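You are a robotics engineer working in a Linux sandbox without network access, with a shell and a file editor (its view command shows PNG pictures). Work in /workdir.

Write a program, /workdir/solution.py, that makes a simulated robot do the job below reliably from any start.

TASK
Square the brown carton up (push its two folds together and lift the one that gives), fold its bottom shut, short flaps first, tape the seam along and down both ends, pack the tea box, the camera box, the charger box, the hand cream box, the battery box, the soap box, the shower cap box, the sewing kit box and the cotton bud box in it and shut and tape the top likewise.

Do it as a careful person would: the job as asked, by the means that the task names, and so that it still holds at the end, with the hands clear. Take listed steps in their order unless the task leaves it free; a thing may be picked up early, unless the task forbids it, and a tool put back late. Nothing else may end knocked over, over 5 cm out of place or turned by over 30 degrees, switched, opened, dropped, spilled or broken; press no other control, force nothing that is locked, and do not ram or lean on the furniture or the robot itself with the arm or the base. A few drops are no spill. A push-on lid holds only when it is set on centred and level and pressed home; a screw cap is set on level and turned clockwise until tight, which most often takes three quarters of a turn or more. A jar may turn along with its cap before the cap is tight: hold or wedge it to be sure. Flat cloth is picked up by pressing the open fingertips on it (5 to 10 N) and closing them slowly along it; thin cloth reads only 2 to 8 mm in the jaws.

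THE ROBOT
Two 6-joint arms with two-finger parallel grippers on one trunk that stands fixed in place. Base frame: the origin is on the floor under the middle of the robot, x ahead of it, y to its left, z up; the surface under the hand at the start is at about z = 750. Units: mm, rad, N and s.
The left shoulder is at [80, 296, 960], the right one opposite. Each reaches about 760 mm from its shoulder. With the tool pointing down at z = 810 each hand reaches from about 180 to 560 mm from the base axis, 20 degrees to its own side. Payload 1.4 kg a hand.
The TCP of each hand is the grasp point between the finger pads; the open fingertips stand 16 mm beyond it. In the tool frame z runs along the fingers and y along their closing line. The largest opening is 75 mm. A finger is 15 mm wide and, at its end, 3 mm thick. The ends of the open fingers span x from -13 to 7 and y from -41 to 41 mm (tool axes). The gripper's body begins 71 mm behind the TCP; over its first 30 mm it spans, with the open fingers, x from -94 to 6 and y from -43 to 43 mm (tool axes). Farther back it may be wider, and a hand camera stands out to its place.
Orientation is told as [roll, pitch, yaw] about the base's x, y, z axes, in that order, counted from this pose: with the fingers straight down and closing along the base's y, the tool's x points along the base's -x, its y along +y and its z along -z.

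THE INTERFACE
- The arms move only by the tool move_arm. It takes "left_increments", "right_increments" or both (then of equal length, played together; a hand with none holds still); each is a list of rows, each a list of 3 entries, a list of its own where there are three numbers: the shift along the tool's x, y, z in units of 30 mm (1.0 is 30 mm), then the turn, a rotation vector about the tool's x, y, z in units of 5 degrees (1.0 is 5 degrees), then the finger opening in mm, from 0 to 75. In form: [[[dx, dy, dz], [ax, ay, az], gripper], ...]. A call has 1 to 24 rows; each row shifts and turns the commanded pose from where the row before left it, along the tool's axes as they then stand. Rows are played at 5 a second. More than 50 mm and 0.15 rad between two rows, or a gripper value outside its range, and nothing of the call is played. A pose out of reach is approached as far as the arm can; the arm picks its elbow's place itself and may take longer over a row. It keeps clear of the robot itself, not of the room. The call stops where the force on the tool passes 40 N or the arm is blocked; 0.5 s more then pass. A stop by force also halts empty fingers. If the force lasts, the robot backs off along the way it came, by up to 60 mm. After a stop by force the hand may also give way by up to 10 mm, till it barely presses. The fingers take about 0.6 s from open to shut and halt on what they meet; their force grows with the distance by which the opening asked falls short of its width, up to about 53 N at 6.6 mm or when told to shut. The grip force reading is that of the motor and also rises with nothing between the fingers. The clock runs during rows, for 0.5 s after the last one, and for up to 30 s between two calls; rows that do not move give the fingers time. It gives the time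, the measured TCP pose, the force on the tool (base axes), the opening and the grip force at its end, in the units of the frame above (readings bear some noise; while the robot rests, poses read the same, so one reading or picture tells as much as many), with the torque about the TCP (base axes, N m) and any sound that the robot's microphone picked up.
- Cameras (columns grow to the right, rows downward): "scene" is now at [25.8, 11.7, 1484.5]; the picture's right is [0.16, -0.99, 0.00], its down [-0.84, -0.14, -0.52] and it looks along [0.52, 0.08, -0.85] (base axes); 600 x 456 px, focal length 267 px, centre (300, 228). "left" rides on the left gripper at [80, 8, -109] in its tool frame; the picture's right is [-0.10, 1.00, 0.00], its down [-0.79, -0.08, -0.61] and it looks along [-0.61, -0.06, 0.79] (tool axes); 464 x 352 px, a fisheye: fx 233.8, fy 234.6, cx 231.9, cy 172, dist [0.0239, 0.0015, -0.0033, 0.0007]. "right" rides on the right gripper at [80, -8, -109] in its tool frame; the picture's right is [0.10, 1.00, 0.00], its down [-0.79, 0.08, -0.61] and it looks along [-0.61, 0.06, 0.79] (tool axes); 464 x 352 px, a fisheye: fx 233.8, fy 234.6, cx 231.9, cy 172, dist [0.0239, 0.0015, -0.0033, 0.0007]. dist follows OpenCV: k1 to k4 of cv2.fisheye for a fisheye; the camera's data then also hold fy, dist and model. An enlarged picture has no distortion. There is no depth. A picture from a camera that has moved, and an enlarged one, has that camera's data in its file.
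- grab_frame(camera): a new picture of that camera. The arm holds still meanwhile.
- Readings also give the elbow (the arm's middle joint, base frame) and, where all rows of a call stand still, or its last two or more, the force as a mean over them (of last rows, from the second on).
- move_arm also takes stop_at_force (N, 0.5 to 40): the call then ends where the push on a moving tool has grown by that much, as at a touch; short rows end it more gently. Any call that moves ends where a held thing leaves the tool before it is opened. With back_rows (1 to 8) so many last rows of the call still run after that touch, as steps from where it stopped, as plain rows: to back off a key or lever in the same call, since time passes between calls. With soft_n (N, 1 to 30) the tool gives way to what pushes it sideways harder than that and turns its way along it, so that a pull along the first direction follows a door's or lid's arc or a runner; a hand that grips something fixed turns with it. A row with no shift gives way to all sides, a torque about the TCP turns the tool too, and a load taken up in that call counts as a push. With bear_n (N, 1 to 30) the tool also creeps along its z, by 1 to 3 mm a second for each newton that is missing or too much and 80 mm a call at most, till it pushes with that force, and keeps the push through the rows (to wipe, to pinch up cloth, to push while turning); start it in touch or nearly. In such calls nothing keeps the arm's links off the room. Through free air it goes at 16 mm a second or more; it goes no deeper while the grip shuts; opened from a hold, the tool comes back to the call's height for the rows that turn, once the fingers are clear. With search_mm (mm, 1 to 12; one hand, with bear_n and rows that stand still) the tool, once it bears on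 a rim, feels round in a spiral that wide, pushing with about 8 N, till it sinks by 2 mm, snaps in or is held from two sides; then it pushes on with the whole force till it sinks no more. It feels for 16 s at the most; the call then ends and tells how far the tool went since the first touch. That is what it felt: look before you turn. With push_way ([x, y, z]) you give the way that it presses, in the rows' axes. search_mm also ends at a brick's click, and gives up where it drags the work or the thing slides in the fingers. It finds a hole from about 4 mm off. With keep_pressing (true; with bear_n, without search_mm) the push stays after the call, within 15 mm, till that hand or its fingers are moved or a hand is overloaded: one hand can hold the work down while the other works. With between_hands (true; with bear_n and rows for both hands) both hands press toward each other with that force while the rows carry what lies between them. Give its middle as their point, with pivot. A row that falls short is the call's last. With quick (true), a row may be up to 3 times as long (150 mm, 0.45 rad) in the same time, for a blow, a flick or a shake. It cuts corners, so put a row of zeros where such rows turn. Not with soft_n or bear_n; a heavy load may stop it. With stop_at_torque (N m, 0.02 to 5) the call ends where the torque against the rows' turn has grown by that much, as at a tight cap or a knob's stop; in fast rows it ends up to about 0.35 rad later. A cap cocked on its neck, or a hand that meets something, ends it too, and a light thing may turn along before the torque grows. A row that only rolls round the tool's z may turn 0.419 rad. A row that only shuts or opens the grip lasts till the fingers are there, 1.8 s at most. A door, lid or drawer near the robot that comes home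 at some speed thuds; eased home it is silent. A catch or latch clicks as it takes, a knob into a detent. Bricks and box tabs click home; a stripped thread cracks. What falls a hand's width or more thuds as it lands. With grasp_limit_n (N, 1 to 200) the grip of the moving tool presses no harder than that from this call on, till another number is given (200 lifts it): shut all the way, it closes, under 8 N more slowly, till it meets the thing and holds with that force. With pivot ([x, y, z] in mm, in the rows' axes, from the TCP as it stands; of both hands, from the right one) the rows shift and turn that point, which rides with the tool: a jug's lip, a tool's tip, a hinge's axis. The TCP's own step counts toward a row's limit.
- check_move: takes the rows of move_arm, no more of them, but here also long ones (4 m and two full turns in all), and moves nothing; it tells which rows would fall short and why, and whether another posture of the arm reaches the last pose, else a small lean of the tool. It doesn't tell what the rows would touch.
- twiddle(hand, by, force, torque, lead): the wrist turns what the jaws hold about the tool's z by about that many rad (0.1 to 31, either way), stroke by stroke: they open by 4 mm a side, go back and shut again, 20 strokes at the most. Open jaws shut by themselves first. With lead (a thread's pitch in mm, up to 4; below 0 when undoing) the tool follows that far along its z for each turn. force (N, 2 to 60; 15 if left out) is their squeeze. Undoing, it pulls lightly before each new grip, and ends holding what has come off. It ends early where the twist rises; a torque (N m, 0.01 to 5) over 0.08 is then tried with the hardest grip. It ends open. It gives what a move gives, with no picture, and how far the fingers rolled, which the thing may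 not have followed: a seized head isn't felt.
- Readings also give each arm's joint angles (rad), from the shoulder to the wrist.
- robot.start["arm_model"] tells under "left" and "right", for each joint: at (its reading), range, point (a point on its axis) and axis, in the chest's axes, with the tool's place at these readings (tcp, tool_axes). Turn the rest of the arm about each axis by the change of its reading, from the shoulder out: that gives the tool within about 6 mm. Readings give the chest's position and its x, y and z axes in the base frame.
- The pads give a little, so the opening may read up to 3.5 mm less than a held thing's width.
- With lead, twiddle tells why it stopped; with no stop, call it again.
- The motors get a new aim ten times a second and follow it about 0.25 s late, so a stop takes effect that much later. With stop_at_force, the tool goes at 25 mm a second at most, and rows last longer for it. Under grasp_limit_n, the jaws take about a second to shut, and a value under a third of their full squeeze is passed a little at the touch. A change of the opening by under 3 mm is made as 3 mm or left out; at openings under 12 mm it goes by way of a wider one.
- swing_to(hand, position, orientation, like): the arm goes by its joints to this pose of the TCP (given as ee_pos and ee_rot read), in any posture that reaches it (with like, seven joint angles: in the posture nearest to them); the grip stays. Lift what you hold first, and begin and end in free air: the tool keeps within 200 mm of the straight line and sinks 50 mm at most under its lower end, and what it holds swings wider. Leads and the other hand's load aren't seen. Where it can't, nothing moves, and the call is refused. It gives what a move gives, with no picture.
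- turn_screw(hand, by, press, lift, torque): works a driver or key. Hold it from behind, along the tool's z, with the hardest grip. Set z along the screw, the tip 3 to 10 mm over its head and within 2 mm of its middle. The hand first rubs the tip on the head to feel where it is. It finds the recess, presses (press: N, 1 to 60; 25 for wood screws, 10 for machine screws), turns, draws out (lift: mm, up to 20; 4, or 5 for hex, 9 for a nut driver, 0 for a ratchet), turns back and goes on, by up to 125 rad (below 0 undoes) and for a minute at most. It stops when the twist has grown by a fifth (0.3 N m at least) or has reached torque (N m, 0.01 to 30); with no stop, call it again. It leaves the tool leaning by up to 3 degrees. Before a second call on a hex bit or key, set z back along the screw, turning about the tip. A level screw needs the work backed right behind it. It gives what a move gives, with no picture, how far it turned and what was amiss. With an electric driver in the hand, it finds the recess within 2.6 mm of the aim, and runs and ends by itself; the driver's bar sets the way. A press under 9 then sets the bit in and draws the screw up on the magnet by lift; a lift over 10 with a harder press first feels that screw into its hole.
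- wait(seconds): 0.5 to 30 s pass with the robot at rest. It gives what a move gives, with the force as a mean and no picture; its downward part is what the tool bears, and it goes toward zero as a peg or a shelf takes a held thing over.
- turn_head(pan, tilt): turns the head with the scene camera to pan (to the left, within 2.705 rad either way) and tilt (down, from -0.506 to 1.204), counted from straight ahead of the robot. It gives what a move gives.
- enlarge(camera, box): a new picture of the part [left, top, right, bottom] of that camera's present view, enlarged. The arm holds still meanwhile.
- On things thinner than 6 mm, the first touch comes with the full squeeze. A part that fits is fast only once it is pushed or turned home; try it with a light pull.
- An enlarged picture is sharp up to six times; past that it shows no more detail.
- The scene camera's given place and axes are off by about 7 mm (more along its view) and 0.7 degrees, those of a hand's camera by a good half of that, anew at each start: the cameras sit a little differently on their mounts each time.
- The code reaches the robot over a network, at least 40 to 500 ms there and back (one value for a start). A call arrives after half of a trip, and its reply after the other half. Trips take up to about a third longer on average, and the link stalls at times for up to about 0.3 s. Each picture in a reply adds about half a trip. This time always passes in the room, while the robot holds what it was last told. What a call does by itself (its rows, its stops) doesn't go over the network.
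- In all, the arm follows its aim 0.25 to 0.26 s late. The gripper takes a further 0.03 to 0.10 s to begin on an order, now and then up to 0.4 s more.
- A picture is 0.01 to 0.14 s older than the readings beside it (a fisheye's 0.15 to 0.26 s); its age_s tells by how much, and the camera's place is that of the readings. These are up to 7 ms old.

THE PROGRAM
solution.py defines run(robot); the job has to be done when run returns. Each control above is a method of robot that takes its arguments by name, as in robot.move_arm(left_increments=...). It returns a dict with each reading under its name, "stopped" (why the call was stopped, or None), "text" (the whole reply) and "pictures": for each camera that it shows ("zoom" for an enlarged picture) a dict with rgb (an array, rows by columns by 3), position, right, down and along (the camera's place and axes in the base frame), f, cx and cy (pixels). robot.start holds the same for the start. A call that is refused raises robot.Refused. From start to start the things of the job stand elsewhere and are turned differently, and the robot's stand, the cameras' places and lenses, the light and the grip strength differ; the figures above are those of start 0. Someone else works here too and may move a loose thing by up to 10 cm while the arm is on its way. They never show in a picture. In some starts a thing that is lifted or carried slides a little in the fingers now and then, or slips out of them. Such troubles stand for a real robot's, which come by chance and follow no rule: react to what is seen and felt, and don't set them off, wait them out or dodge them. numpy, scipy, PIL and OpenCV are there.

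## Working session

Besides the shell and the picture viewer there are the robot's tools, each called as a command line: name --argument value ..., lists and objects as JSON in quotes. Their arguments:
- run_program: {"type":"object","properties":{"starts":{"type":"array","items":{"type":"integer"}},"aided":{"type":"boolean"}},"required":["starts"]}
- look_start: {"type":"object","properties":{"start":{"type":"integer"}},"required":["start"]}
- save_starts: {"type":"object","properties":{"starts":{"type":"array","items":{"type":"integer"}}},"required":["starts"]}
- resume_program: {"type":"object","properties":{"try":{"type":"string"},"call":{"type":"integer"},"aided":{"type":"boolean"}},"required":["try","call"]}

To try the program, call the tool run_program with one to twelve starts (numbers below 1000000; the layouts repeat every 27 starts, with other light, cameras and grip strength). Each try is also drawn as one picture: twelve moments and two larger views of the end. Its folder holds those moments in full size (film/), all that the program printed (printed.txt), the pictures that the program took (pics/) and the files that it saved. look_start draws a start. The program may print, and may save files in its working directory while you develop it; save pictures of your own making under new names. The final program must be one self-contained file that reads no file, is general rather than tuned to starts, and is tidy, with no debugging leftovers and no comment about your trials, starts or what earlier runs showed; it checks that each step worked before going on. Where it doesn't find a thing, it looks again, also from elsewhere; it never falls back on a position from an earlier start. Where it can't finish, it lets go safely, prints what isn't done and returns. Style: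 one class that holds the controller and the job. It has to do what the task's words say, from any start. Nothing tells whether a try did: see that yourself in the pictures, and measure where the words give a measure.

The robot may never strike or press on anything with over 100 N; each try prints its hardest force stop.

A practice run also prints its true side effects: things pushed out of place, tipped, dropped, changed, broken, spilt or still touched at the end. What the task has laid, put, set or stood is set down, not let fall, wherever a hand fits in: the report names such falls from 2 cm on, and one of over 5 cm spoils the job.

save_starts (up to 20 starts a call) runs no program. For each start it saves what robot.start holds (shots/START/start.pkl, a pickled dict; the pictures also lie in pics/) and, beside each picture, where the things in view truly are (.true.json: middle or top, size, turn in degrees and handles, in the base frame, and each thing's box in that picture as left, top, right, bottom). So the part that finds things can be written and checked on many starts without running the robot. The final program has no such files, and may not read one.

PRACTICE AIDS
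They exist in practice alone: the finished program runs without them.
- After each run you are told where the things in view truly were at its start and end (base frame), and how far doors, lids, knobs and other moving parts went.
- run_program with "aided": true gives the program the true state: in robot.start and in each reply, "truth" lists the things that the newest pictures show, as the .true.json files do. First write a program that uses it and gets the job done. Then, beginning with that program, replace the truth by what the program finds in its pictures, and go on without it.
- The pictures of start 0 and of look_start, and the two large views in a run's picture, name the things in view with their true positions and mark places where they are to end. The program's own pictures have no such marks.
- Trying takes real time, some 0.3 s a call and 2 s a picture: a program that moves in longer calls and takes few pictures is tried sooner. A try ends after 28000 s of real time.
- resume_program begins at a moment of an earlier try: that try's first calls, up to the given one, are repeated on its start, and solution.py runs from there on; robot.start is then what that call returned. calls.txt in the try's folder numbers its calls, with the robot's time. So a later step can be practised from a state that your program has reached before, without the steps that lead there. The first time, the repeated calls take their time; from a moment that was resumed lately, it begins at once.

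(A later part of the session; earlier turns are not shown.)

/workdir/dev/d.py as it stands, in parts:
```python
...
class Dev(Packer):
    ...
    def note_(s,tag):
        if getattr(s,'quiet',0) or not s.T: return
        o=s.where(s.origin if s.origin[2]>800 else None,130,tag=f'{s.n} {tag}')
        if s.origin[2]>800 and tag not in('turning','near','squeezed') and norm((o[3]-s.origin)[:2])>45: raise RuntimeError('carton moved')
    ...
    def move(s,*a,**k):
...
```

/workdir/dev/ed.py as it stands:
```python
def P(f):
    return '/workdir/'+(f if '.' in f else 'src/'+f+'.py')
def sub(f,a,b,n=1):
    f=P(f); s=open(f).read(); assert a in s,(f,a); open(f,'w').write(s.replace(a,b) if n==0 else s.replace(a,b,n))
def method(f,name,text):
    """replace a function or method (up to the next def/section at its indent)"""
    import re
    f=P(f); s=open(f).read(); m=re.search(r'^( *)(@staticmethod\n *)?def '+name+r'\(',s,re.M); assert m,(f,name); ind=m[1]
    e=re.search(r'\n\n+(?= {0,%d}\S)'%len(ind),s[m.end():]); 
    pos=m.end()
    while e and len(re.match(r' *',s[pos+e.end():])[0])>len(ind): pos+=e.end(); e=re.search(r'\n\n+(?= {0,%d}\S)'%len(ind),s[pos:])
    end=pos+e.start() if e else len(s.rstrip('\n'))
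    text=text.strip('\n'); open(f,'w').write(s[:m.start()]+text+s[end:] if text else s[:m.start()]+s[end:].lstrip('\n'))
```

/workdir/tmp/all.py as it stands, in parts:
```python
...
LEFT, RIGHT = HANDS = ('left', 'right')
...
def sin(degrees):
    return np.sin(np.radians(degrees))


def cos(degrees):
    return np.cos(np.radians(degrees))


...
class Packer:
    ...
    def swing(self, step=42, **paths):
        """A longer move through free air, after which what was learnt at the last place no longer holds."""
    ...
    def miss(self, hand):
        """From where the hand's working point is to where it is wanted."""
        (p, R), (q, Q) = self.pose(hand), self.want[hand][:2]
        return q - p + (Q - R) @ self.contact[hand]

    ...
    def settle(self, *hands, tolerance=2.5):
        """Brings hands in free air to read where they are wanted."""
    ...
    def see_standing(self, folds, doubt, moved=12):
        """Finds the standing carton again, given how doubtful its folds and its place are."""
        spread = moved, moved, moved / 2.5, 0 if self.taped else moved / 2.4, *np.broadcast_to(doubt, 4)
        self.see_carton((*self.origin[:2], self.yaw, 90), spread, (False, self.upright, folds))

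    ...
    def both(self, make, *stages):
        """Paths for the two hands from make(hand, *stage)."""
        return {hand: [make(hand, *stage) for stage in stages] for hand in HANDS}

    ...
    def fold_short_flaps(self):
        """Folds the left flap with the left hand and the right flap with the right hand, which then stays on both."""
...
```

```bash
cd /workdir && cat src/b_motion.py && cat src/g_run.py && cat dev/e2.py && cat dev/mk.sh
```

```text
class Packer:
    """The controller and the job. A step that cannot be done raises RuntimeError."""

    def __init__(self, robot):
        self.robot = robot
        self.reading = robot.start
        self.sounds, self.boxes, self.fixtures = [], {}, {}
        self.tried, self.unseen, self.stacks = Counter(), Counter(), Counter()
        self.gun, self.gun_home, self.headroom, self.astray, self.taken = None, None, 1025, set(), {}
        self.squared = self.creased = self.sealed = self.taped = self.upright = False
        self.offset = {hand: np.zeros(6) for hand in HANDS}
        self.mount = {camera: np.zeros(6) for camera in (*HANDS, 'scene')}
        self.trim = {hand: np.zeros(6) for hand in HANDS}
        self.felt = {hand: np.zeros(6) for hand in HANDS}
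        self.drift = {hand: np.zeros(6) for hand in HANDS}
        self.contact = {hand: TIP for hand in HANDS}
        self.load = {hand: (0.0, ZERO) for hand in HANDS}
        self.sent = {hand: self.read_pose(hand) for hand in HANDS}
        self.want = {hand: way(*self.pose(hand), min(75.0, self.opening(hand))) for hand in HANDS}

    # ---------------------------------------------------------------- readings

    def call(self, control, **arguments):
        reply = getattr(self.robot, control)(**arguments)
        if 'left_ee_pos' in reply:
            self.reading = reply
        self.sounds += [line for line in reply['text'].split('\n') if line.startswith('heard')]
        return reply

    def read_pose(self, hand):
        R = Rotation.from_euler('xyz', self.reading[hand + '_ee_rot']).as_matrix() @ DOWN
        return vec(*self.reading[hand + '_ee_pos']), R

    def joints(self, hand):
        return inverse(hand, *self.read_pose(hand))[0] + self.offset[hand] + self.felt[hand] - PLAY * self.drift[hand]

    def pose(self, hand):
        return forward(hand, self.joints(hand))

    def opening(self, hand):
        return self.reading[hand + '_opening']

    # ---------------------------------------------------------------- motion

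    def filled(self, hand, path):
        ways = [self.want[hand]]
        for step in path if isinstance(path, list) else [path]:
            ways.append(tuple(old if new is None else new for old, new in zip(ways[-1], step)))
        return ways

    def move(self, step=30, by_joints=False, fragile=False, pressing=False, **paths):
        """Takes the hands through their waypoints together."""
        ways = {hand: self.filled(hand, path) for hand, path in paths.items()}
        rows = {hand: [] for hand in ways}
        for i in range(1, max(map(len, ways.values()))):
            legs = {hand: (w[min(i - 1, len(w) - 1)], w[min(i, len(w) - 1)]) for hand, w in ways.items()}
            count = 1
            for hand, (a, b) in legs.items():
                p, R = forward(hand, self.leg(hand, a, b, 16, by_joints))
                angle = norm(rotvec(R[1:] @ R[:-1].transpose(0, 2, 1))).max()
                count = max(count, 16 * norm(np.diff(p, axis=0)).max() / step, 16 * angle / min(0.13, step / 130),
                            norm(b[3] - a[3]) / 4, 4 * (abs(b[2] - a[2]) > 2))
            count = int(np.ceil(count - 0.01))
            for hand, (a, b) in legs.items():
                q = self.leg(hand, a, b, count, by_joints)
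                rows[hand] += [(q[k], b[2], a[3] + (b[3] - a[3]) * k / count) for k in range(1, count + 1)]
        self.play(rows, fragile, pressing)

    def swing(self, step=42, **paths):
        """A longer move through free air, after which what was learnt at the last place no longer holds."""
        for hand in paths:
            self.trim[hand], self.felt[hand] = np.zeros((2, 6))
        self.move(step, by_joints=True, **paths)
        for hand in self.astray & set(paths):
            self.astray.remove(hand)
            self.restate(hand)

    def restate(self, hand):
        """Gives a hand its commanded pose outright, which is known only roughly after a call that ended early."""
        p, R = self.sent[hand]
        try:
            self.call('swing_to', hand=hand, position=p.tolist(), like=self.reading[hand + '_joint angles'],
                      orientation=Rotation.from_matrix(R @ DOWN).as_euler('xyz').tolist())
        except self.robot.Refused:
            self.astray.add(hand)

    @staticmethod
    def leg(hand, a, b, count, by_joints):
        share = np.linspace(0, 1, count + 1)[:, None]
        if by_joints:
            q, margin = inverse(hand, np.array([a[0], b[0]]), np.array([a[1], b[1]]))
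            q = q[0] + share * (q[1] - q[0])
        else:
            R = a[1] @ Rotation.from_rotvec(share * rotvec(a[1].T @ b[1])).as_matrix()
            q, margin = inverse(hand, a[0] + share * (b[0] - a[0]), R)
        if margin[1:].min() < min(margin[0], 0) - 0.06:
            raise RuntimeError(f'the {hand} hand cannot reach {np.round(b[0])}')
        return np.clip(q, LOW, HIGH)

    def aims(self, hand, rows):
        """The poses to command for rows of (joints, grip, force), allowing for softness and friction."""
        q = np.array([row[0] for row in rows])
        weight, centre = self.load[hand]
        extra = give(hand, q, np.array([row[2] for row in rows]), self.contact[hand])
        extra += give(hand, q, weight * Z, centre) + self.trim[hand] - self.offset[hand] - self.felt[hand]
        last = inverse(hand, *self.want[hand][:2])[0]
        for i, now in enumerate(q):
            self.drift[hand] = np.clip(self.drift[hand] + (now - last) / 0.003, -1, 1)
            extra[i] += (LAG + PLAY) * self.drift[hand]
            last = now
        return list(zip(*forward(hand, np.clip(q + extra, LOW + 0.003, HIGH - 0.003))))

    def play(self, rows, fragile, pressing):
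        """Sends rows to the arms. A lost grip ends it only if fragile, a jolt only if not pressing."""
        total = len(next(iter(rows.values())))
        done = stops = 0
        while done < total:
            part = {hand: rows[hand][done:done + 20] for hand in rows}
            aims = {hand: self.aims(hand, part[hand]) for hand in part}
            steps, source = self.increments(aims, part)
            for first in range(0, len(source), 24):
                reply = self.call('move_arm', **{hand + '_increments': steps[hand][first:first + 24] for hand in part})
                short = re.findall(r'(left|right) hand out of reach.*?row (\d+).*?short by ([\d.]+) mm', reply['text'])
                halt = re.search(r'row (\d+)', reply['stopped'] or '')
                row = int(halt[1]) if halt else int(short[0][1]) if short else 24
                last = source[min(first + row, len(source)) - 1]
                if short or reply['stopped']:
                    break
            for hand in part:
                q, grip, force = part[hand][last]
                self.want[hand] = (*forward(hand, q), grip, force)
                self.sent[hand] = aims[hand][last]
            done += last + 1
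            if reply['stopped']:
                stops += 1
                self.astray.update(HANDS)
                self.sent = {hand: self.read_pose(hand) for hand in HANDS}
                harmless = not fragile if 'left the tool' in reply['stopped'] else pressing and 'force' in reply['stopped']
                if stops > 3 or not harmless:
                    self.halt(reply['stopped'].split(';')[0])
                for hand in HANDS:
                    rows.setdefault(hand, [(inverse(hand, *self.want[hand][:2])[0], *self.want[hand][2:])] * total)
                done -= 1
            elif short:
                for hand, _, _ in short:
                    self.astray.add(hand)
                    extra = inverse(hand, *self.sent[hand])[0] - part[hand][last][0]
                    self.sent[hand] = forward(hand, self.joints(hand) + extra)
                if max(float(gap) for _, _, gap in short) > 25:
                    self.halt('a hand could not get there')

    def halt(self, reason):
        for hand in HANDS:
            self.want[hand] = way(*self.pose(hand), self.want[hand][2])
        raise RuntimeError(reason)

    def increments(self, aims, rows):
        """Commanded poses as rows of move_arm, split where too long, and the pose that each row leads to."""
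        steps, source, last = {hand: [] for hand in aims}, [], dict(self.sent)
        for i in range(len(next(iter(aims.values())))):
            gaps = {hand: (aims[hand][i][0] - last[hand][0], rotvec(last[hand][1].T @ aims[hand][i][1]))
                    for hand in aims}
            count = int(max(max(norm(shift) / 49, norm(twist) / 0.148) for shift, twist in gaps.values())) + 1
            source += [i] * count
            for hand, (shift, twist) in gaps.items():
                for k in range(count):
                    R = last[hand][1] @ Rotation.from_rotvec(twist * k / count).as_matrix()
                    steps[hand].append([(R.T @ shift / count / 30).tolist(),
                                        (np.degrees(twist) / count / 5).tolist(), float(rows[hand][i][1])])
                last[hand] = aims[hand][i]
        return steps, source

    def miss(self, hand):
        """From where the hand's working point is to where it is wanted."""
        (p, R), (q, Q) = self.pose(hand), self.want[hand][:2]
        return q - p + (Q - R) @ self.contact[hand]

    def retrim(self, hand):
        """Trims the commands of a hand in free air by what its joints miss, and gives that."""
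        miss = inverse(hand, *self.want[hand][:2])[0] - self.joints(hand)
        sent = inverse(hand, *self.sent[hand])[0]
        self.trim[hand] = np.clip(self.trim[hand] + np.clip(0.9 * miss, LOW - sent, HIGH - sent), -0.1, 0.1)
        return miss

    def settle(self, *hands, tolerance=2.5):
        """Brings hands in free air to read where they are wanted."""
        for _ in range(3):
            off = [hand for hand in hands if norm(self.miss(hand)) > tolerance]
            if not off:
                return
            for hand in off:
                self.drift[hand] = np.clip(self.drift[hand] + self.retrim(hand) / 0.008, -1, 1)
            self.move(**dict.fromkeys(off, way()))

    def correct(self, hand, shift):
        """Takes a hand to be that far from where it reads."""
        p, R = self.pose(hand)
        self.felt[hand] = self.felt[hand] + inverse(hand, p + shift, R)[0] - inverse(hand, p, R)[0]

    def feel(self, hand, normal, limit=15):
        """Corrects a hand's readings by the face that it presses on, which is where the hand is wanted."""
        self.correct(hand, normal * np.clip(self.miss(hand) @ normal, -limit, limit))

    def shifted(self, hand, shift, grip=None):
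        return way(self.want[hand][0] + shift, None, grip)

    def withdrawn(self, hand, distance):
        p, R = self.want[hand][:2]
        return loose_way(hand, p - distance * R[:, 2], R)

    def relax(self):
        """Takes the strain out of both arms: they are to stay where they are."""
        self.move(**{hand: way(*self.pose(hand)) for hand in HANDS})

    # ---------------------------------------------------------------- the whole job

    def let_go(self, hand):
        """Sets down what a hand holds, opens it and takes it clear."""
        self.move(**{hand: way(*self.pose(hand))})
        if hand in self.taken and self.opening(hand) > 10:
            height = self.taken[hand][0][2]
            try:
                self.put_back(hand)
            except RuntimeError:
                self.release(hand, np.r_[self.pose(hand)[0][:2], height])
        else:
            self.forget(hand)
            self.move(**{hand: [way(grip=max(40, self.want[hand][2])), self.withdrawn(hand, 45)]})
        self.rise(hand)

    def attempt(self, step):
        """Tries a step up to four times, with the hands taken clear after each failure. Whether it worked."""
        troubles = RuntimeError, ValueError, self.robot.Refused
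        for again in range(4):
            try:
                if again and self.squared:
                    self.see_anew()
                step()
                return True
            except troubles as trouble:
                self.report_trouble()
                print('Trouble:', trouble)
            for hand in RIGHT, LEFT:
                with suppress(*troubles):
                    self.let_go(hand)
        return False

    def work(self):
        steps = {'finding the things': self.take_stock,
                 'laying the tape gun ready': self.set_gun_aside,
                 'clearing the work area': self.clear_work_area,
                 'squaring the carton': self.open_carton,
                 'shutting and taping the bottom': lambda: self.close(*BOTTOM_PLACE),
                 'turning the carton over': self.turn_over,
                 'packing the boxes': self.pack,
                 'shutting and taping the top': lambda: self.close(*TOP_PLACE)}
        undone = list(steps)
        while undone and self.attempt(steps[undone[0]]):
            undone.pop(0)
        if self.gun_home and not self.attempt(lambda: self.shift_gun(*self.gun_home)):
            undone.append('putting the tape gun back')
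        print('Not done: ' + ', '.join(undone) + '.' if undone else 'The carton is packed and taped.')


def run(robot):
    Packer(robot).work()
def split(s):
    mv=s.move
    def move(*a,**k):
        n=max(len(k[h]) if isinstance(k.get(h),list) else 1 for h in HANDS)
        for i in range(n): mv(*a,**{h:(v[min(i,len(v)-1)] if isinstance(v,list) else v) for h,v in k.items()})
    s.move=move
def run(robot):
    s=Dev(robot,'auto'); s.quiet=1; s.pic()
    if s.stage in('moved','stand'): s.crease_short_flaps()
    split(s); s.tr=2; s.rc=1
    s.fold_short_flaps()
#!/bin/sh
# loader for development runs: the program is the given files, run in order
cat > /workdir/solution.py <<EOT
import sys, traceback
sys.path.insert(0, '/workdir/dev')
_log = open('log.txt', 'w', buffering=1)
import types
sys.modules['exp'] = types.ModuleType('exp'); _G = sys.modules['exp'].__dict__
for _f in "$*".split():
    _src = open('/workdir/' + _f).read()
    open('src_' + _f.split('/')[-1], 'w').write(_src)
    exec(compile(_src, _f, 'exec'), _G)
def run(robot):
    out = sys.stdout
    sys.stdout = _log
    try:
        _G['run'](robot)
    except Exception:
        traceback.print_exc(file=_log); print(traceback.format_exc()[-120:], file=out)
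    sys.stdout = out
EOT
```

```bash
cd /workdir && cat > tmp/p10.py <<'EOF'
import sys; sys.path.insert(0,'dev')
from ed import *
method('d_job','on_left_flap','')
method('d_job','fold_short_flaps','''    def fold_short_flaps(self):
        """Folds the right flap down under the right hand's heel, then the left one under its fingers; it stays on both."""
        bar, shift = self.bar, 8 * self.upright
        self.swing(right=bar(10, 150))
        for _ in range(3):
            self.move(right=bar(10, 100))
            self.settle(RIGHT, tolerance=4)
            self.move(15, right=[bar(-10, 55, 44, 3), bar(-33, 20, 44, 3), bar(-36, -2, 46, 6) if self.upright else bar(-40, -24, 38, 4)])
            self.note_('right')
            start = min(self.folds[0], 20)
            arc = [(shift * sin(fold) - 143 + 84 * sin(fold), 84 * cos(fold) - 2) for fold in (start, 32, 50, 68, 80)]
            self.move(right=[bar(-35, 40), bar(-35, 125), bar(arc[0][0] - 5, 125, 33)])
            self.move(15, right=[bar(*arc[0], 33), *[bar(*point, 33, push) for point, push in zip(arc[1:], (4, 3, 3, 3))],
                                 bar(shift - 59, -2, 43, 5.5)])
            self.note_('left')
            jammed = self.miss(RIGHT)[2] < -18
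            self.see_standing((88, 88, 0, 0), 4, 16)
            if not jammed and min(self.folds[:2]) > 60:
                return
            shift += 10 if jammed else -12
            self.move(right=[bar(-60, 60), bar(-60, 125), bar(10, 125)])
        raise RuntimeError('the short flaps do not go down')
''')
EOF
./stages.sh 135 | cut -c1-220; for s in 1018; do grep -n "creased2\|short2" runs/135_start$s/log.txt; done; cat stages.sh; cat dev/d.py | head -120
```

```text
1014 stoc:27 gun:15 clea:86 lyin:96 stan:12 crea:18 shor:7 long:26 tape:52 upri:27 spla:5 pack:259 move:14 crea2:16 shor2:18 long2:26 gun22:32 tape2:52 thud 2
1016 stoc:27 gun:18 clea:97 lyin:24 stan:14 crea:16 shor:6 long:26 tape:50 upri:30 spla:5 pack:219 move:16 crea2:17 shor2:6 long2:26 tape2:50 thud 0
1017 stoc:27 gun:18 clea:202 lyin:25 stan:10 crea:16 shor:7 long:26 tape:60 upri:27 spla:5 pack:272 move:13 crea2:17 shor2:6 long2:26 tape2:48 thud 0
1018 stoc:27 gun:18 clea:127 lyin:30 stan:12 crea:16 shor:6 long:27 tape:48 upri:36 spla:5 pack:218 move:16 crea2:17 shor2:18 long2:27 tape2:47 thud 0
1019 stoc:27 gun:15 clea:123 lyin:24 stan:10 crea:18 shor:7 long:26 tape:50 upri:28 spla:5 pack:237 move:15 crea2:15 shor2:6 long2:26 tape2:51 thud 0
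1021 stoc:27 gun:15 clea:144 lyin:25 stan:10 crea:16 shor:6 long:26 tape:51 upri:27 spla:5 pack:225 move:13 crea2:19 shor2:6 long2:27 tape2:50 thud 0
1023 stoc:27 gun:15 clea:49 lyin:24 stan:10 crea:18 shor:7 long:26 tape:49 upri:28 spla:5 pack:230 move:14 crea2:17 shor2:6 long2:27 tape2:49 thud 0
1028 stoc:27 gun:18 clea:218 lyin:26 stan:12 crea:16 shor:6 long:26 tape:54 upri:27 spla:5 pack:281 move:16 crea2:17 shor2:12 long2:29 tape2:49 thud 0
1031 stoc:27 gun:28 clea:198 lyin:23 stan:10 crea:17 shor:6 long:26 tape:46 upri:27 spla:5 pack:275 move:17 crea2:16 shor2:9 long2:28 tape2:51 thud 0
1032 stoc:27 gun:15 clea:151 lyin:24 stan:10 crea:16 shor:6 long:26 tape:49 upri:28 spla:5 pack:228 move:15 crea2:18 shor2:6 long2:26 tape2:49 thud 0
111:--ck 603 creased2 t 1016.2
115:--ck 621 short2 t 1054.5
#!/bin/sh
# calls per stage
cd /workdir; for d in runs/$1_*; do printf "%s " $(echo $d | sed 's/.*start//'); awk '/^--ck/{printf "%s:%d ", substr($3,1,4) (($3 ~ /2$/)?"2":""), $2-n; n=$2} /thud/{t++} END{print "thud", t+0}' $d/log.txt; done
import sys, pickle, glob, time, os
np.set_printoptions(precision=1,suppress=True,linewidth=200)
class Dev(Packer):
    def __init__(s,robot,resume=None,old=None):
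        s.T={}; s.n=0; s.cam=None
        Packer.__init__(s,robot)
        s.note(robot.start)
        if resume=='auto':
            import pickle
            key=(round(robot.start['t'],1),tuple(robot.start['left_ee_pos']),tuple(robot.start['right_ee_pos'])); resume=None
            if 'DRY' in globals(): f=DRYCK
            else: f=max((f for f in glob.glob(f'/workdir/runs/1*/ck_*_*.pkl')+glob.glob(f'/workdir/runs/2*/ck_*_*.pkl') if abs(float(f[:-4].split('_')[-1])-key[0])<2 and np.allclose(pickle.load(open(f,'rb'))['key'],key[1]+key[2],atol=2)),key=os.path.getmtime)
            s.__dict__.update(pickle.load(open(f,'rb'))); s.tr=0; s.n0=s.n
        if resume:
            s.__dict__.update(pickle.load(open(glob.glob(f'/workdir/runs/{resume[0]:03d}_*{resume[2] if len(resume)>2 else ""}/ck_{resume[1]}.pkl')[0],'rb')))
        if old:
            cmd,grip,mem,s.n,s.T=pickle.load(open(glob.glob(f'/workdir/runs/{old[0]:03d}_*/ck_{old[1]}.pkl')[0],'rb')); s.cam=mem.get('cam')
            s.sent={h:tuple(cmd[h][:2]) for h in HANDS}; s.want={h:way(*cmd[h][:2],grip[h]) for h in HANDS}
    def note(s,r):
        for t in r.get('truth') or []: s.T[t['name']]=t
        if r.get('pictures'): s.lasttruth=r.get('truth') or []
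        if 'scene' in r.get('pictures',{}): s.cam={k:v for k,v in r['pictures']['scene'].items() if k!='rgb'}
    def call(s,c,**a):
        r=Packer.call(s,c,**a); s.n+=1; s.note(r)
        if r.get('stopped'): print('STOP',s.n,r['stopped'][:110])
        for l in r['text'].split('\n'):
            if not l.startswith(('t:','left_','right_','chest','head pan','heard','left joints','right joints','stopped','stops so')) and c=='move_arm' and l.strip(): print('TEXT',s.n,l[:200])
        return r
    def ck(s,tag=''):
        s.key=(*s.reading['left_ee_pos'],*s.reading['right_ee_pos']); s.stage=tag
        pickle.dump({k:v for k,v in s.__dict__.items() if k not in('robot','reading','last')},open(f'ck_{s.n}_{round(s.reading["t"],1)}.pkl','wb')); print('--ck',s.n,tag,'t',s.reading['t'])
    def view_of(s,c,pic):
        v=Packer.view_of(s,c,pic); s.last=(c,pic,v.position,v.axes,np.packbits(v.clear>0)); return v
    def keep(s,kind,*a): pickle.dump((s.last,getattr(s,'table_tint',None),a),open(f'v_{s.n:04d}_{kind}.pkl','wb'))
    def report(s,g,box,seen,score):
        t=s.T.get(g.name+' box'); s.keep('box',g,box,seen,t)
        print(f"{s.n} {g.name[:5]} {g.hand[0]} {'grasp' if g.width else 'pull'} c={g.cost:.0f} pitch={np.degrees(np.arcsin(-g.R[2,2])):.0f} at={box.centre.round()} d={(seen.centre-box.centre).round()},{seen.yaw-box.yaw:.0f} sc={score:.1f}",t and f"true={(seen.centre-t['centre']).round()},{wrap(seen.yaw-t['yaw'],180):.0f} tilt={t.get('tilt')}")
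    def report_carton(s,x,fit):
        st,f=fit[2:]
        out=''; tr=None
        if s.reading.get('truth') or s.T:
            s.T={t['name']:t for t in s.lasttruth}|{k:v for k,v in s.T.items() if 'carton' not in k}
            if any('brown carton' in k for k in s.T):
                oo,R,sh,n=s.tcarton(); c=oo+R@vec(85*cos(sh),0,86*sin(sh)); ax=R[:,2]@(Z if st[0] else heading(f[3]))
                tr=(c,bearing(R[:,0])+90,sh if ax>0 else 180-sh); out=f'err={(f[:2]-c[:2]).round()} {f[3]-tr[1]:.1f} sh{f[4]-tr[2]:.0f}'
        s.keep('carton',st,x,f,tr); print(f'{s.n} carton',*f[[0,1,3,4,5,6,7,8] if sum(abs(f[5:]))>2 else [0,1,3,4]].round().astype(int),'SL'[st[0]],f'q={fit.quality:.2f}',out,end=''); s.ang2()
    def calibrate(s,sv):
        print('sightings',[len(sv[h][0]) for h in HANDS],[bool(sv[h][1].any()) for h in HANDS]); Packer.calibrate(s,sv)
        print('cal',*[np.degrees(s.offset[h]) for h in HANDS],*s.mount.values())
        if s.T: print('world',np.mean([b.centre-s.T[n+' box']['centre'] for n,b in s.boxes.items() if n+' box' in s.T],0))
    def brief(s,h=None):
        if h:
            e=s.pose(h)[0]-s.want[h][0]
            if norm(e)>3.5: print('    err',sys._getframe(1).f_code.co_name,e.round(),'op',s.opening(h))
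            return
        for h in HANDS:
            p,R=s.pose(h); c,C=s.want[h][:2]; d=p+R@s.contact[h]-s.origin; e=p+R@s.contact[h]-c-C@s.contact[h]; A=np.c_[s.u,s.v,Z]
            if abs(d@s.u)<260: print(f'{h[0]} tip={(d@A).round()} err={(e@A).round()} op={s.opening(h)}',end=' ')
        print()
    def show(s,*hs,tag=''):
        for h in hs or HANDS:
            p,R=s.pose(h); c,C=s.want[h][:2]
            print(f"{tag} {h[0]} p={p} err={p-c} {np.degrees(rotvec(R@C.T))} F={s.reading[h+'_wrist_force']} op={s.opening(h)}")
    def pic(s,c='scene'): return s.call('grab_frame',camera=c)['pictures'][c]
    def zo(s,P,w=130):
        from vis import proj
        if s.cam is None: s.pic()
        u=np.clip(proj(s.cam,P),[w,w*.76],[600-w,456-w*.76]); s.T={k:v for k,v in s.T.items() if 'carton' not in k}
        s.call('enlarge',camera='scene',box=[int(b) for b in(u[0]-w,u[1]-w*.76,u[0]+w,u[1]+w*.76)]); s.ang()
    def ang(s):
        print('   ',{''.join(w[0] for w in n.replace('brown carton ','').replace('back','Back').split()):round(t['now']) for n,t in sorted(s.T.items()) if 'now' in t}, [s.T['brown carton'][k] for k in('centre','yaw','tilt')] if 'brown carton' in s.T else None,[x[7:] for x in s.sounds]); s.sounds=[]

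    # ---- truth in place of vision
    def fresh(s,P=None,w=150):
        s.T={k:v for k,v in s.T.items() if 'carton' not in k}
        if P is None: s.pic()
        else:
            from vis import proj
            if s.cam is None: s.pic()
            u=np.clip(proj(s.cam,P),[w,w*.76],[600-w,456-w*.76]); s.call('enlarge',camera='scene',box=[int(b) for b in(u[0]-w,u[1]-w*.76,u[0]+w,u[1]+w*.76)])
    def tcarton(s):
        """front wall centre, axes (u, toward top flaps, inward), shear"""
        T={k.replace('brown carton','').strip():t for k,t in s.T.items() if 'brown carton' in k}
        def res(x):
            R=Rotation.from_rotvec(x[3:6]).as_matrix(); t=vec(cos(x[6]*50),0,sin(x[6]*50)); A=vec(-120,0,2); B=vec(120,0,2); n=vec(t[2],0,-t[0])
            W={'front':ZERO,'right':B+85*t+1.8*n,'left':A+85*t-1.8*n,'back':(A+B)/2+170*t+vec(0,0,1.8+6*cos(x[6]*50)**8)}; out=[]; w=lambda p:x[:3]*100+R@p
            for k,e in T.items():
                p=k.split()
                if k=='': out.append(w(ZERO)-e['centre'])
                elif k=='inside': out.append(w(vec(0,-45,86))-e['top'])
                elif p[1]=='wall':
                    out+=[w(W[p[0]])-e['centre'],.7*(w({'right':B,'left':A+170*t,'back':B+170*t}[p[0]])-e['pivot'])]
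                else: out.append(w(W[p[0]]+Y*(1 if p[1]=='top' else -1)*(46.6 if p[0] in('left','right') else 51))-e['pivot'])
                if 'axis' in e:
                    d={'wall':Y,'front':X,'back':X,'left':t,'right':t}['wall' if p[1]=='wall' else p[0]]; out.append(60*np.cross(R@d,e['axis']))
                if 'yaw' in e: out.append([60*sin(bearing(R[:,0])-e['yaw'])])
                if k.endswith('wall') and 'now' in e: out.append([3*(x[6]*50-(180-e['now'] if p[0]=='back' else e['now']))])
            return np.concatenate(out)
        best=min((least_squares(res,np.r_[4.5,-1,8.5,rotvec(turn(Z,-90)@turn(X,-a)),b]) for a,b in((0,.04),(0,1.5),(90,1.7),(180,1.8),(270,1.8))),key=lambda r:r.cost); x=best.x
        return x[:3]*100,Rotation.from_rotvec(x[3:6]).as_matrix(),x[6]*50,len(T)
    def where(s,P=None,w=150,tag=''):
        s.fresh(P,w)
        if getattr(s,'rc',0): s.pic('right')
        o,R,sh,n=s.tcarton(); c=o+R@vec(85*cos(sh),0,86*sin(sh))
        print(f'  {tag} mid=%d,%d,%d'%tuple(c),f'y{bearing(R[:,0])+90:.0f} phi{np.degrees(np.arctan2(-R[2,1],R[2,2]))%360:.0f} r{np.degrees(R[2,0]):.0f} sh{sh:.0f}',end=''); s.ang2(); return o,R,sh,c
    def ang2(s):
        print('',*[''.join(w[0] for w in n.replace('brown carton ','').replace('back','Back').split()[:2])+str(round(t['now'])) for n,t in sorted(s.T.items()) if 'now' in t and 'flap' in n and abs(t['now'])>3],*[x[7:] for x in s.sounds]); s.sounds=[]
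    def report_gun(s,p,yaw,m):
        t={t['name']:t for t in s.lasttruth}.get('blue tape gun') if getattr(s,'lasttruth',0) else None
        s.keep('gun',[p+ring(r,np.arange(0,361,10))@turn(Z,-yaw) for r in(37.5,55)]+[p+np.array([[-108,-11,15],[12,-11,15],[12,11,15],[-108,11,15],[-108,-11,15]])@turn(Z,-yaw)])
        print(s.n,'gun',p[:2].round(),round(yaw),f'm={m:.2f}',t and f"err={(p-t['handles'][0]-48*heading(t['yaw']))[:2].round()} {yaw-t['yaw']:.0f} tilt={t['tilt']}")
    def note_(s,tag):
        if getattr(s,'quiet',0) or not s.T: return
        o=s.where(s.origin if s.origin[2]>800 else None,130,tag=f'{s.n} {tag}')
        if s.origin[2]>800 and tag not in('turning','near','squeezed') and norm((o[3]-s.origin)[:2])>45: raise RuntimeError('carton moved')
    def troller(s):
        if not s.T or s.quiet: return
        s.T.pop('blue tape gun',0); s.pic(); s.T.get('blue tape gun') or s.pic('right')
        if 'blue tape gun' not in s.T: return
        t=s.T['blue tape gun']; d=vec(*t['centre'])-t['handles'][0]
```

```bash
cd /workdir && sed -i 's/bar, shift = self.bar, 8 \* self.upright/bar, shift, sweep = self.bar, 0, 94 if self.upright else 84/; s/arc = \[(shift \* sin(fold) - 143 + 84 \* sin(fold)/arc = [(shift - 143 + sweep * sin(fold)/; s/bar(shift - 59, -2, 43, 5.5)/bar(shift - 59, -2, 43, 5.5)/' tmp/p10.py && python3 tmp/p10.py && cat src/*.py > tmp/all.py && for s in 1014 1018 1028 1031; do echo == $s; awk '/ck .* creased2/{p=1} p{print} /ck .* short2/{p=0}' runs/135_start$s/log.txt | cut -c1-160; done; sed -n 120,200p dev/d.py; cat dev/e1.py
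```

```text
== 1014
--ck 660 creased2 t 1318.4
666 carton 517 -142 11 90 88 88 5 -4 S q=0.79 
672 carton 527 -143 14 90 88 88 -3 -2 S q=0.93 
678 carton 528 -143 14 90 89 88 -3 -2 S q=0.92 
--ck 678 short2 t 1361.1
== 1018
--ck 603 creased2 t 1016.2
609 carton 524 -139 14 90 41 -54 -1 -2 S q=0.91 
615 carton 534 -170 17 90 10 -54 -5 -2 S q=0.82 
621 carton 551 -182 21 90 90 88 -5 1 S q=0.88 
--ck 621 short2 t 1054.5
== 1028
--ck 749 creased2 t 1265.9
755 carton 526 -140 12 90 46 -30 2 -6 S q=0.88 
761 carton 536 -164 15 90 90 88 3 -6 S q=0.89 
--ck 761 short2 t 1292.2
== 1031
--ck 721 creased2 t 1203.9
730 carton 522 -164 15 90 92 88 0 0 S q=0.93 
--ck 730 short2 t 1219.9
        t=s.T['blue tape gun']; d=vec(*t['centre'])-t['handles'][0]
        p,R=s.pose(RIGHT); n=unit(R[:,2]-unit(d)*(unit(d)@R[:,2])); e=unit(d); f=np.cross(n,e)
        ang=np.degrees(np.arctan2(17.7,93.7)); a=e*cos(ang)+f*sin(ang); b=e*sin(ang)-f*cos(ang)
        r=vec(*t['centre'])+141*a-50*b; A=np.c_[s.u,s.v,Z]
        print('  roller true',(r-s.origin)@A,'read',(p+R@s.contact[RIGHT]-s.origin)@A); return r,p+R@ROLLER
    def report_roller(s,x,m):
        p,R=s.pose(RIGHT); s.keep('gun',[p+(x+12*heading(np.arange(0,361,10))-26*Z)@R.T]); print(s.n,'roller',x-ROLLER,'m=%.2f'%m,'seen',(p+R@x-s.origin)@np.c_[s.u,s.v,Z]); s.troller()
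    def roll(s,*a):
        t=s.tr; s.tr=0; r=Packer.roll(s,*a); s.tr=t; print(s.n,'lays',r,*[x[7:] for x in s.sounds],end=' '); s.sounds=[]; s.brief(); return r
    def report_lift(s,d): print(s.n,'lifted %.1f'%d)
    def report_tape(s,h,c): s.keep('gun',[]); print(s.n,'tape heard',h,'covered %.2f'%c)
    def report_trouble(s):
        import traceback
        print('TROUBLE',s.n,*['%s:%d'%(f.name,f.lineno) for f in traceback.extract_tb(sys.exc_info()[2]) if 'all.py' in f.filename][1:])
    def report_packed(s):
        if not s.T: return
        s.zoom(s.origin,150); A=np.c_[s.u,s.v,Z]
        print('  in:',*['%s %d,%d,%d y%d t%d'%(t['name'][:4],*(vec(*t['centre'])-s.origin)@A+(0,0,91.6),wrap(t['yaw']-s.yaw+90,180),t.get('tilt',0)) for t in s.lasttruth if t['name'].endswith(' box') and t['name'][:-4] not in s.boxes],*[x[7:] for x in s.sounds],sep=' | '); s.sounds=[]
    def force(s,h):
        q=inverse(h,*s.read_pose(h))[0]; d=inverse(h,*s.sent[h])[0]-q
        J=np.stack([give(h,q[None],e[None],s.contact[h])[0] for e in np.eye(3)],1)
        F=np.linalg.lstsq(J/LAG[:,None],d/LAG,rcond=None)[0]; A=np.c_[s.u,s.v,Z]
        print('   ',h[0],'defl',np.degrees(d),'F',F@A,'read',vec(*s.reading[h+'_wrist_force'])@A)
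    def trace(s,on=True,pics=()):
        """print the tips after every move"""
        s.tr=on
    def move(s,*a,**k):
        Packer.move(s,*a,**k)
        if getattr(s,'tr',0):
            f=sys._getframe(1)
            if f.f_code.co_name=='swing': f=f.f_back
            A=np.c_[s.u,s.v,Z]; o=f'{s.n} {f.f_code.co_name[:9]}'
            for h in HANDS:
                if h in k:
                    p,R=s.pose(h); c,C=s.want[h][:2]; d=p+R@s.contact[h]-s.origin; e=p+R@s.contact[h]-c-C@s.contact[h]
                    o+=' %s %d,%d,%d e%d,%d,%d F%d,%d,%d o%.0f'%(h[0].upper(),*(d@A).round(),*(e@A).round(),*(vec(*s.reading[h+'_wrist_force'])@A).round(),s.opening(h))
            print(o,*[x[7:] for x in s.sounds]); s.sounds=[]
            if s.tr==2: s.where(s.origin,130)

def stages(robot,steps,stop=None,trace=(),quiet=()):
    """runs the named steps, from the checkpoint that this try was resumed at"""
    s=Dev(robot,'auto' if robot.start['t']>0 or 'DRYCK' in globals() else None); names=[n for n,_ in steps]
    for n,f in steps[names.index(s.stage)+1 if hasattr(s,'stage') else 0:]:
        s.tr=((n in trace)+2*(n+'!' in trace))*('DRY' not in globals()); s.quiet=n in quiet; f(s); s.ck(n)
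        if n==stop: break
def ends(s):
    for h in HANDS:
        p=s.at(-250*SIDE[h],-20,70); R=tool_axes(s.u*SIDE[h]*.2-Z,-s.u*SIDE[h])
        s.swing(**{h:loose_way(h,p,R,75)}); s.pic(h); s.park(h)
def _wrap(name,tag):
    f=getattr(Packer,name)
    def g(s,*a):
        if name=='open_carton': Dev.moved=1
        t=tag(s) if callable(tag) else tag+'2'*(s.upright and name not in('pack','splay')); s.quiet=t in QUIET; s.tr=(t in TRACE)+2*(t+'!' in TRACE)
        r=f(s,*a); s.tr=0; s.ck(t)
        if t==STOP: raise SystemError('stop')
        return r
    setattr(Dev,name,g)
for _n,_t in dict(take_stock='stock',set_gun_aside='gun',clear_work_area='cleared',open_carton='lying',erect=lambda s:'moved' if s.stacks else 'upright' if s.taped else 'stand',crease_short_flaps='creased',fold_short_flaps='short',fold_long_flaps='long',tape='taped',splay='splayed',pack='packed').items(): _wrap(_n,_t)
REST=dict(stand='crease_short_flaps fold_short_flaps fold_long_flaps tape',creased='fold_short_flaps fold_long_flaps tape',short='fold_long_flaps tape',long='tape',taped='',upright='splay',splayed='')
DONE=dict(stock=1,gun=2,cleared=3,lying=4,stand=5,creased=5,short=5,long=5,taped=5,upright=6,splayed=6,packed=7,moved=8,creased2=8,short2=8,long2=8,taped2=8)
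def run(robot):
    s=Dev(robot,'auto' if robot.start['t']>0 else None); st=getattr(s,'stage',None); k=[0]
    def attempt(step):
        k[0]+=1
        if k[0]<DONE.get(st,0): return True
        if k[0]==DONE.get(st,0):
            todo=[lambda:[getattr(s,n)() for n in REST.get(st.rstrip('2').replace('moved','stand'),'').split()]]
            return Packer.attempt(s,lambda:(todo.pop() if todo else step)())
        return Packer.attempt(s,step)
    Dev.attempt=lambda _,step:attempt(step)
    s.work()
QUIET=('short','long','taped','short2','long2','taped2'); TRACE=(); STOP=None
```

```bash
cd /workdir && python3 - <<'EOF'
import sys; sys.path.insert(0,'dev')
from ed import *
sub('d_job','arc = [(shift - 143 + sweep * sin(fold), 84','arc = [(shift + min(sweep * sin(fold) - 143, -57), 84')
EOF
cat src/*.py > tmp/all.py; grep -n "def fold_short_flaps" -A24 src/d_job.py | cut -c1-150; dev/mk.sh tmp/all.py dev/d.py dev/e2.py
```

```text
360:    def fold_short_flaps(self):
361-        """Folds the right flap down under the right hand's heel, then the left one under its fingers; it stays on both."""
362-        bar, shift, sweep = self.bar, 0, 94 if self.upright else 84
363-        self.swing(right=bar(10, 150))
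364-        for _ in range(3):
365-            self.move(right=bar(10, 100))
366-            self.settle(RIGHT, tolerance=4)
367-            self.move(15, right=[bar(-10, 55, 44, 3), bar(-33, 20, 44, 3), bar(-36, -2, 46, 6) if self.upright else bar(-40, -24, 38, 4)])
368-            self.note_('right')
369-            start = min(self.folds[0], 20)
370-            arc = [(shift + min(sweep * sin(fold) - 143, -57), 84 * cos(fold) - 2) for fold in (start, 32, 50, 68, 80)]
371-            self.move(right=[bar(-35, 40), bar(-35, 125), bar(arc[0][0] - 5, 125, 33)])
372-            self.move(15, right=[bar(*arc[0], 33), *[bar(*point, 33, push) for point, push in zip(arc[1:], (4, 3, 3, 3))],
373-                                 bar(shift - 59, -2, 43, 5.5)])
374-            self.note_('left')
375-            jammed = self.miss(RIGHT)[2] < -18
376-            self.see_standing((88, 88, 0, 0), 4, 16)
377-            if not jammed and min(self.folds[:2]) > 60:
378-                return
379-            shift += 10 if jammed else -12
380-            self.move(right=[bar(-60, 60), bar(-60, 125), bar(10, 125)])
381-        raise RuntimeError('the short flaps do not go down')
382-
383-    def check_folds(self, *least):
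384-        for name, fold, needed in zip(('left', 'right', 'front', 'back'), self.folds, least):
```

resume_program --try "135_start1018" --call 586 --aided true

```text
start 1018: the program ran to its end; ended at 1088 s after 159 calls; force stops 0; side effects: post carton left top is still touched; post carton right top is still touched; picture: runs/147_start1018/film.png
truly, at the start (base frame, mm): tea box middle [424.0, 325.0, 773.0], turned 48.0 degrees; brown carton inside top [382.0, -64.0, 838.0], turned -102.0 degrees; camera box middle [494.0, 185.0, 772.0], turned 45.0 degrees; charger box middle [689.0, 220.0, 767.0], turned 2.0 degrees; hand cream box middle [286.0, 196.0, 768.0], turned -35.0 degrees; battery box middle [604.0, -171.0, 764.0], turned -89.0 degrees; soap box middle [407.0, 166.0, 762.0], turned -72.0 degrees; shower cap box middle [610.0, 88.0, 762.0], turned -48.0 degrees; sewing kit box middle [330.0, 377.0, 760.0], turned -116.0 degrees; cotton bud box middle [625.0, -44.0, 761.0], turned 80.0 degrees; brown carton left bottom flap middle [345.0, -20.0, 759.0], turned to 0.0 degrees (shut 90.0, open 0.0); brown carton back bottom flap middle [299.0, -220.0, 762.0], turned to 0.0 degrees (shut 90.0, open 0.0); brown carton front bottom flap middle [334.0, -54.0, 752.0], turned to 0.0 degrees (shut 90.0, open 0.0); brown carton left wall middle [433.0, -39.0, 759.0], turned to 2.0 degrees (shut 90.0, open 0.0); brown carton back wall middle [391.0, -240.0, 762.0], turned to 178.0 degrees (shut 90.0, open 0.0); brown carton left top flap middle [521.0, -58.0, 759.0], turned to 0.0 degrees (shut 90.0, open 0.0)
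truly, at the end (base frame, mm): brown carton middle [612.0, -117.0, 802.0], turned -77.0 degrees; tea box middle [544.0, -78.0, 780.0], turned -75.0 degrees; camera box middle [567.0, -159.0, 779.0], turned -75.0 degrees; charger box middle [498.0, -174.0, 773.0], turned -73.0 degrees; battery box middle [543.0, -84.0, 817.0], turned 104.0 degrees; soap box middle [481.0, -106.0, 805.0], turned -75.0 degrees; shower cap box middle [569.0, -162.0, 814.0], turned -74.0 degrees; cotton bud box middle [500.0, -181.0, 822.0], turned -75.0 degrees; brown carton left top flap middle [512.0, -62.0, 852.0], turned to 86.4 degrees (shut 90.0, open 0.0); brown carton left wall middle [501.0, -20.0, 802.0], turned to 87.8 degrees (shut 90.0, open 0.0); brown carton back top flap middle [441.0, -162.0, 896.0], turned to -4.9 degrees (shut 90.0, open 0.0); brown carton front top flap middle [613.0, -116.0, 896.0], turned to -0.9 degrees (shut 90.0, open 0.0); brown carton back wall middle [444.0, -161.0, 802.0], turned to 92.2 degrees (shut 90.0, open 0.0); brown carton left bottom flap middle [512.0, -62.0, 755.0], turned to 89.7 degrees (shut 90.0, open 0.0); brown carton right top flap middle [544.0, -216.0, 842.0], turned to 99.5 degrees (shut 90.0, open 0.0); brown carton back bottom flap middle [486.0, -152.0, 752.0], turned to 90.0 degrees (shut 90.0, open 0.0)
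truly, parts that move: brown carton left bottom flap turns from 90 (shut) to 0 (open) degrees: 0 at the start, 0 to 89.7 on the way, 89.7 at the end; brown carton back bottom flap turns from 90 (shut) to 0 (open) degrees: 0 at the start, 0 to 90 on the way, 90 at the end; brown carton front bottom flap turns from 90 (shut) to 0 (open) degrees: 0 at the start, 0 to 90 on the way, 89.9 at the end; brown carton left wall turns from 90 (shut) to 0 (open) degrees: 2 at the start, 2 to 87.8 on the way, 87.8 at the end; brown carton back wall turns from 90 (shut) to 0 (open) degrees: 178 at the start, 92.2 to 178 on the way, 92.2 at the end; brown carton left top flap turns from 90 (shut) to 0 (open) degrees: 0 at the start, 0 to 86.5 on the way, 86.4 at the end; brown carton right top flap turns from 90 (shut) to 0 (open) degrees: -1.9 at the start, -2 to 100 on the way, 99.5 at the end; brown carton right wall turns from 90 (shut) to 0 (open) degrees: 87.8 at the start, 87.8 to 87.8 on the way, 87.8 at the end
```

```bash
cd /workdir && cut -c1-140 runs/147_start1018/log.txt | tail -90
```

```text
   mid=520,-136,802 y9 phi270 r0 sh88 Bt-5 lt7 rt43
614 move R -33,-3,25 e0,3,5 F1,2,6 o0
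   mid=520,-136,802 y9 phi270 r-0 sh88 Bt-5 lb90 lt7 rt73
617 move R -34,-5,3 e2,1,5 F0,-4,13 o0
   mid=520,-136,802 y9 phi270 r0 sh88 Bt-5 lb90 lt7 rt100
620 move R -37,-6,39 e-2,0,-1 F1,1,-1 o0
   mid=520,-136,802 y9 phi270 r0 sh88 Bt-5 lb90 lt7 rt62
623 move R -37,-7,124 e-2,-1,-1 F-1,-1,-2 o0
   mid=520,-136,802 y9 phi270 r0 sh88 Bt-5 lt7 rt52
626 move R -136,-5,123 e0,1,-2 F1,-5,-4 o0
   mid=520,-136,802 y9 phi270 r0 sh88 Bt-5 lb90 lt7 rt52
629 move R -130,-5,80 e1,1,-1 F0,1,2 o0
   mid=520,-136,802 y9 phi270 r-0 sh88 Bt-5 lb90 lt7
632 move R -90,-7,63 e3,-1,-6 F-1,-2,4 o0
   mid=520,-136,802 y9 phi270 r0 sh88 Bt-5 lt33 rt52
635 move R -73,-8,50 e-2,-2,-2 F-2,-2,2 o0
   mid=520,-136,802 y9 phi270 r0 sh88 Bt-5 lt47 rt52
638 move R -66,-8,42 e-9,-2,12 F-1,-1,7 o0
   mid=520,-136,802 y9 phi270 r0 sh88 Bt-5 lt53 rt53
641 move R -67,-8,42 e-10,-2,29 F-1,-4,12 o0
   mid=520,-136,802 y9 phi270 r0 sh88 Bt-5 lt52 rt55
644 move R -72,-6,48 e-13,0,50 F-1,-7,16 o0
   mid=528,-136,802 y12 phi270 r0 sh88 Bt-5 lb90 lt46 rt71
647 carton 520 -140 14 90 41 -54 -1 -2 S q=0.92 err=[-8. -3.] 2.1 sh-2 Bt-5 lb90 lt46 rt71
648 move R -61,-6,74 e-1,0,14 F-3,-8,-1 o0
   mid=528,-138,802 y13 phi270 r-0 sh88 Bt-5 lb90 lt16 rt52
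651 move R -59,-4,127 e1,2,2 F-1,-1,-3 o0
   mid=528,-138,802 y13 phi270 r0 sh88 Bt-5 lt16 rt52
654 move R 10,-5,127 e0,1,2 F-3,-7,-1 o0
   mid=528,-138,802 y13 phi270 r-0 sh88 Bt-5 lt16 rt52
657 move R 11,-6,101 e1,0,1 F1,2,2 o0
   mid=528,-138,802 y13 phi270 r-0 sh88 Bt-5 lt16 rt52
660 move R -5,-9,42 e5,-3,-13 F-2,-3,1 o0
   mid=528,-138,802 y13 phi270 r-0 sh88 Bt-5 lt16 rt54
663 move R -22,-7,11 e11,-1,-9 F4,4,6 o0
   mid=528,-138,802 y13 phi270 r-0 sh88 Bb90 Bt-5 lt16 rt88
666 move R -22,-8,0 e14,-2,2 F0,-6,14 o0
   mid=528,-138,802 y13 phi270 r-0 sh88 Bb90 Bt-5 lt16 rt100
669 move R -33,-7,34 e2,-1,-6 F2,5,-1 o0
   mid=528,-138,802 y13 phi270 r0 sh88 Bb90 Bt-5 lt16 rt64
672 move R -33,-6,119 e2,0,-6 F-1,-4,-3 o0
   mid=528,-138,802 y13 phi270 r-0 sh88 Bt-5 lt16 rt55
675 move R -105,-6,120 e1,0,-5 F0,-1,-2 o0
   mid=528,-138,802 y13 phi270 r-0 sh88 Bt-5 lb90 lt16 rt55
678 move R -98,-5,76 e2,1,-1 F-1,1,3 o0
   mid=528,-138,802 y13 phi270 r-0 sh88 Bt-5 lt16
681 move R -77,-8,61 e6,-2,-8 F0,-2,4 o0
   mid=528,-138,802 y13 phi270 r0 sh88 Bt-5 lt27 rt55
684 move R -58,-12,38 e3,-6,-14 F0,-1,1 o0
   mid=528,-138,802 y13 phi270 r0 sh88 Bt-5 lt16 rt56
687 move R -44,-10,20 e3,-4,-10 F-1,1,2 o0
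   mid=528,-138,802 y13 phi270 r-0 sh88 Bt-5 lt16 rt65
690 move R -44,-11,5 e3,-5,-8 F0,0,3 o0
   mid=528,-138,802 y13 phi270 r-0 sh88 Bt-5 lt16
693 move R -45,-13,-5 e4,-7,-3 F-3,-9,9 o0
   mid=528,-138,802 y13 phi270 r-0 sh88 Bb90 Bt-5 lb90 lt16 rt100
696 carton 520 -141 14 90 16 -54 -5 -1 S q=0.86 err=[-8. -3.] 1.6 sh-2 Bb90 Bt-5 lb90 lt16 rt100
697 move R -58,-4,60 e2,2,0 F-2,-6,-1 o0
   mid=528,-138,802 y13 phi270 r-0 sh88 Bb90 Bt-5 lb90 lt16 rt57
700 move R -59,-4,122 e1,2,-3 F0,0,-4 o0
   mid=528,-138,802 y13 phi270 r0 sh88 Bt-5 lt16 rt57
703 move R 11,-6,125 e1,0,0 F-5,-9,-2 o0
   mid=528,-138,802 y13 phi270 r-0 sh88 Bt-5 lt16 rt57
706 move R 11,-3,102 e1,3,2 F0,2,1 o0
   mid=528,-138,802 y13 phi270 r-0 sh88 Bt-5 lt16 rt57
709 move R -5,-6,44 e5,0,-11 F1,0,2 o0
   mid=528,-138,802 y13 phi270 r-0 sh88 Bt-5 lt16 rt57
712 move R -22,-6,12 e11,0,-8 F4,3,5 o0
   mid=528,-138,802 y13 phi270 r-0 sh88 Bb90 Bt-5 lt16 rt84
715 move R -22,-7,0 e14,-1,2 F2,-4,14 o0
   mid=528,-138,802 y13 phi270 r-0 sh88 Bb90 Bt-5 lt16 rt100
718 move R -31,-5,33 e4,1,-7 F-1,-4,-1 o0
   mid=528,-138,802 y13 phi270 r0 sh88 Bb90 Bt-5 lt16 rt64
721 move R -32,-6,119 e3,0,-6 F0,-1,-3 o0
   mid=528,-138,802 y13 phi270 r-0 sh88 Bt-5 lt16 rt58
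724 move R -123,-7,123 e1,-1,-2 F1,4,0 o0
   mid=528,-138,802 y13 phi270 r-0 sh88 Bt-5 lb90 lt16 rt58
727 move R -118,-6,79 e1,0,0 F0,0,2 o0
   mid=528,-138,802 y13 phi270 r-0 sh88 Bt-5 lb90 lt16
730 move R -90,-6,62 e5,0,-7 F0,3,5 o0
   mid=528,-138,802 y13 phi270 r0 sh88 Bt-5 lt33 rt58
733 move R -72,-7,48 e1,-1,-4 F-1,-1,3 o0
   mid=528,-138,802 y13 phi270 r0 sh88 Bt-5 lt49 rt58
736 move R -60,-8,31 e-1,-2,1 F0,0,5 o0
   mid=528,-138,802 y13 phi270 r0 sh88 Bt-5 lt62 rt61
739 move R -59,-6,15 e0,0,3 F0,0,5 o0
   mid=528,-138,802 y13 phi270 r0 sh88 Bt-5 lt73 rt71
742 move R -60,-7,-3 e1,-1,-1 F-2,-7,8 o0
   mid=528,-138,802 y13 phi270 r-0 sh88 Bb90 Bt-5 lb90 lt86 rt100
745 carton 521 -142 15 90 91 88 3 -2 S q=0.91 err=[-8. -3.] 2.1 sh-2 Bb90 Bt-5 lb90 lt86 rt100
```

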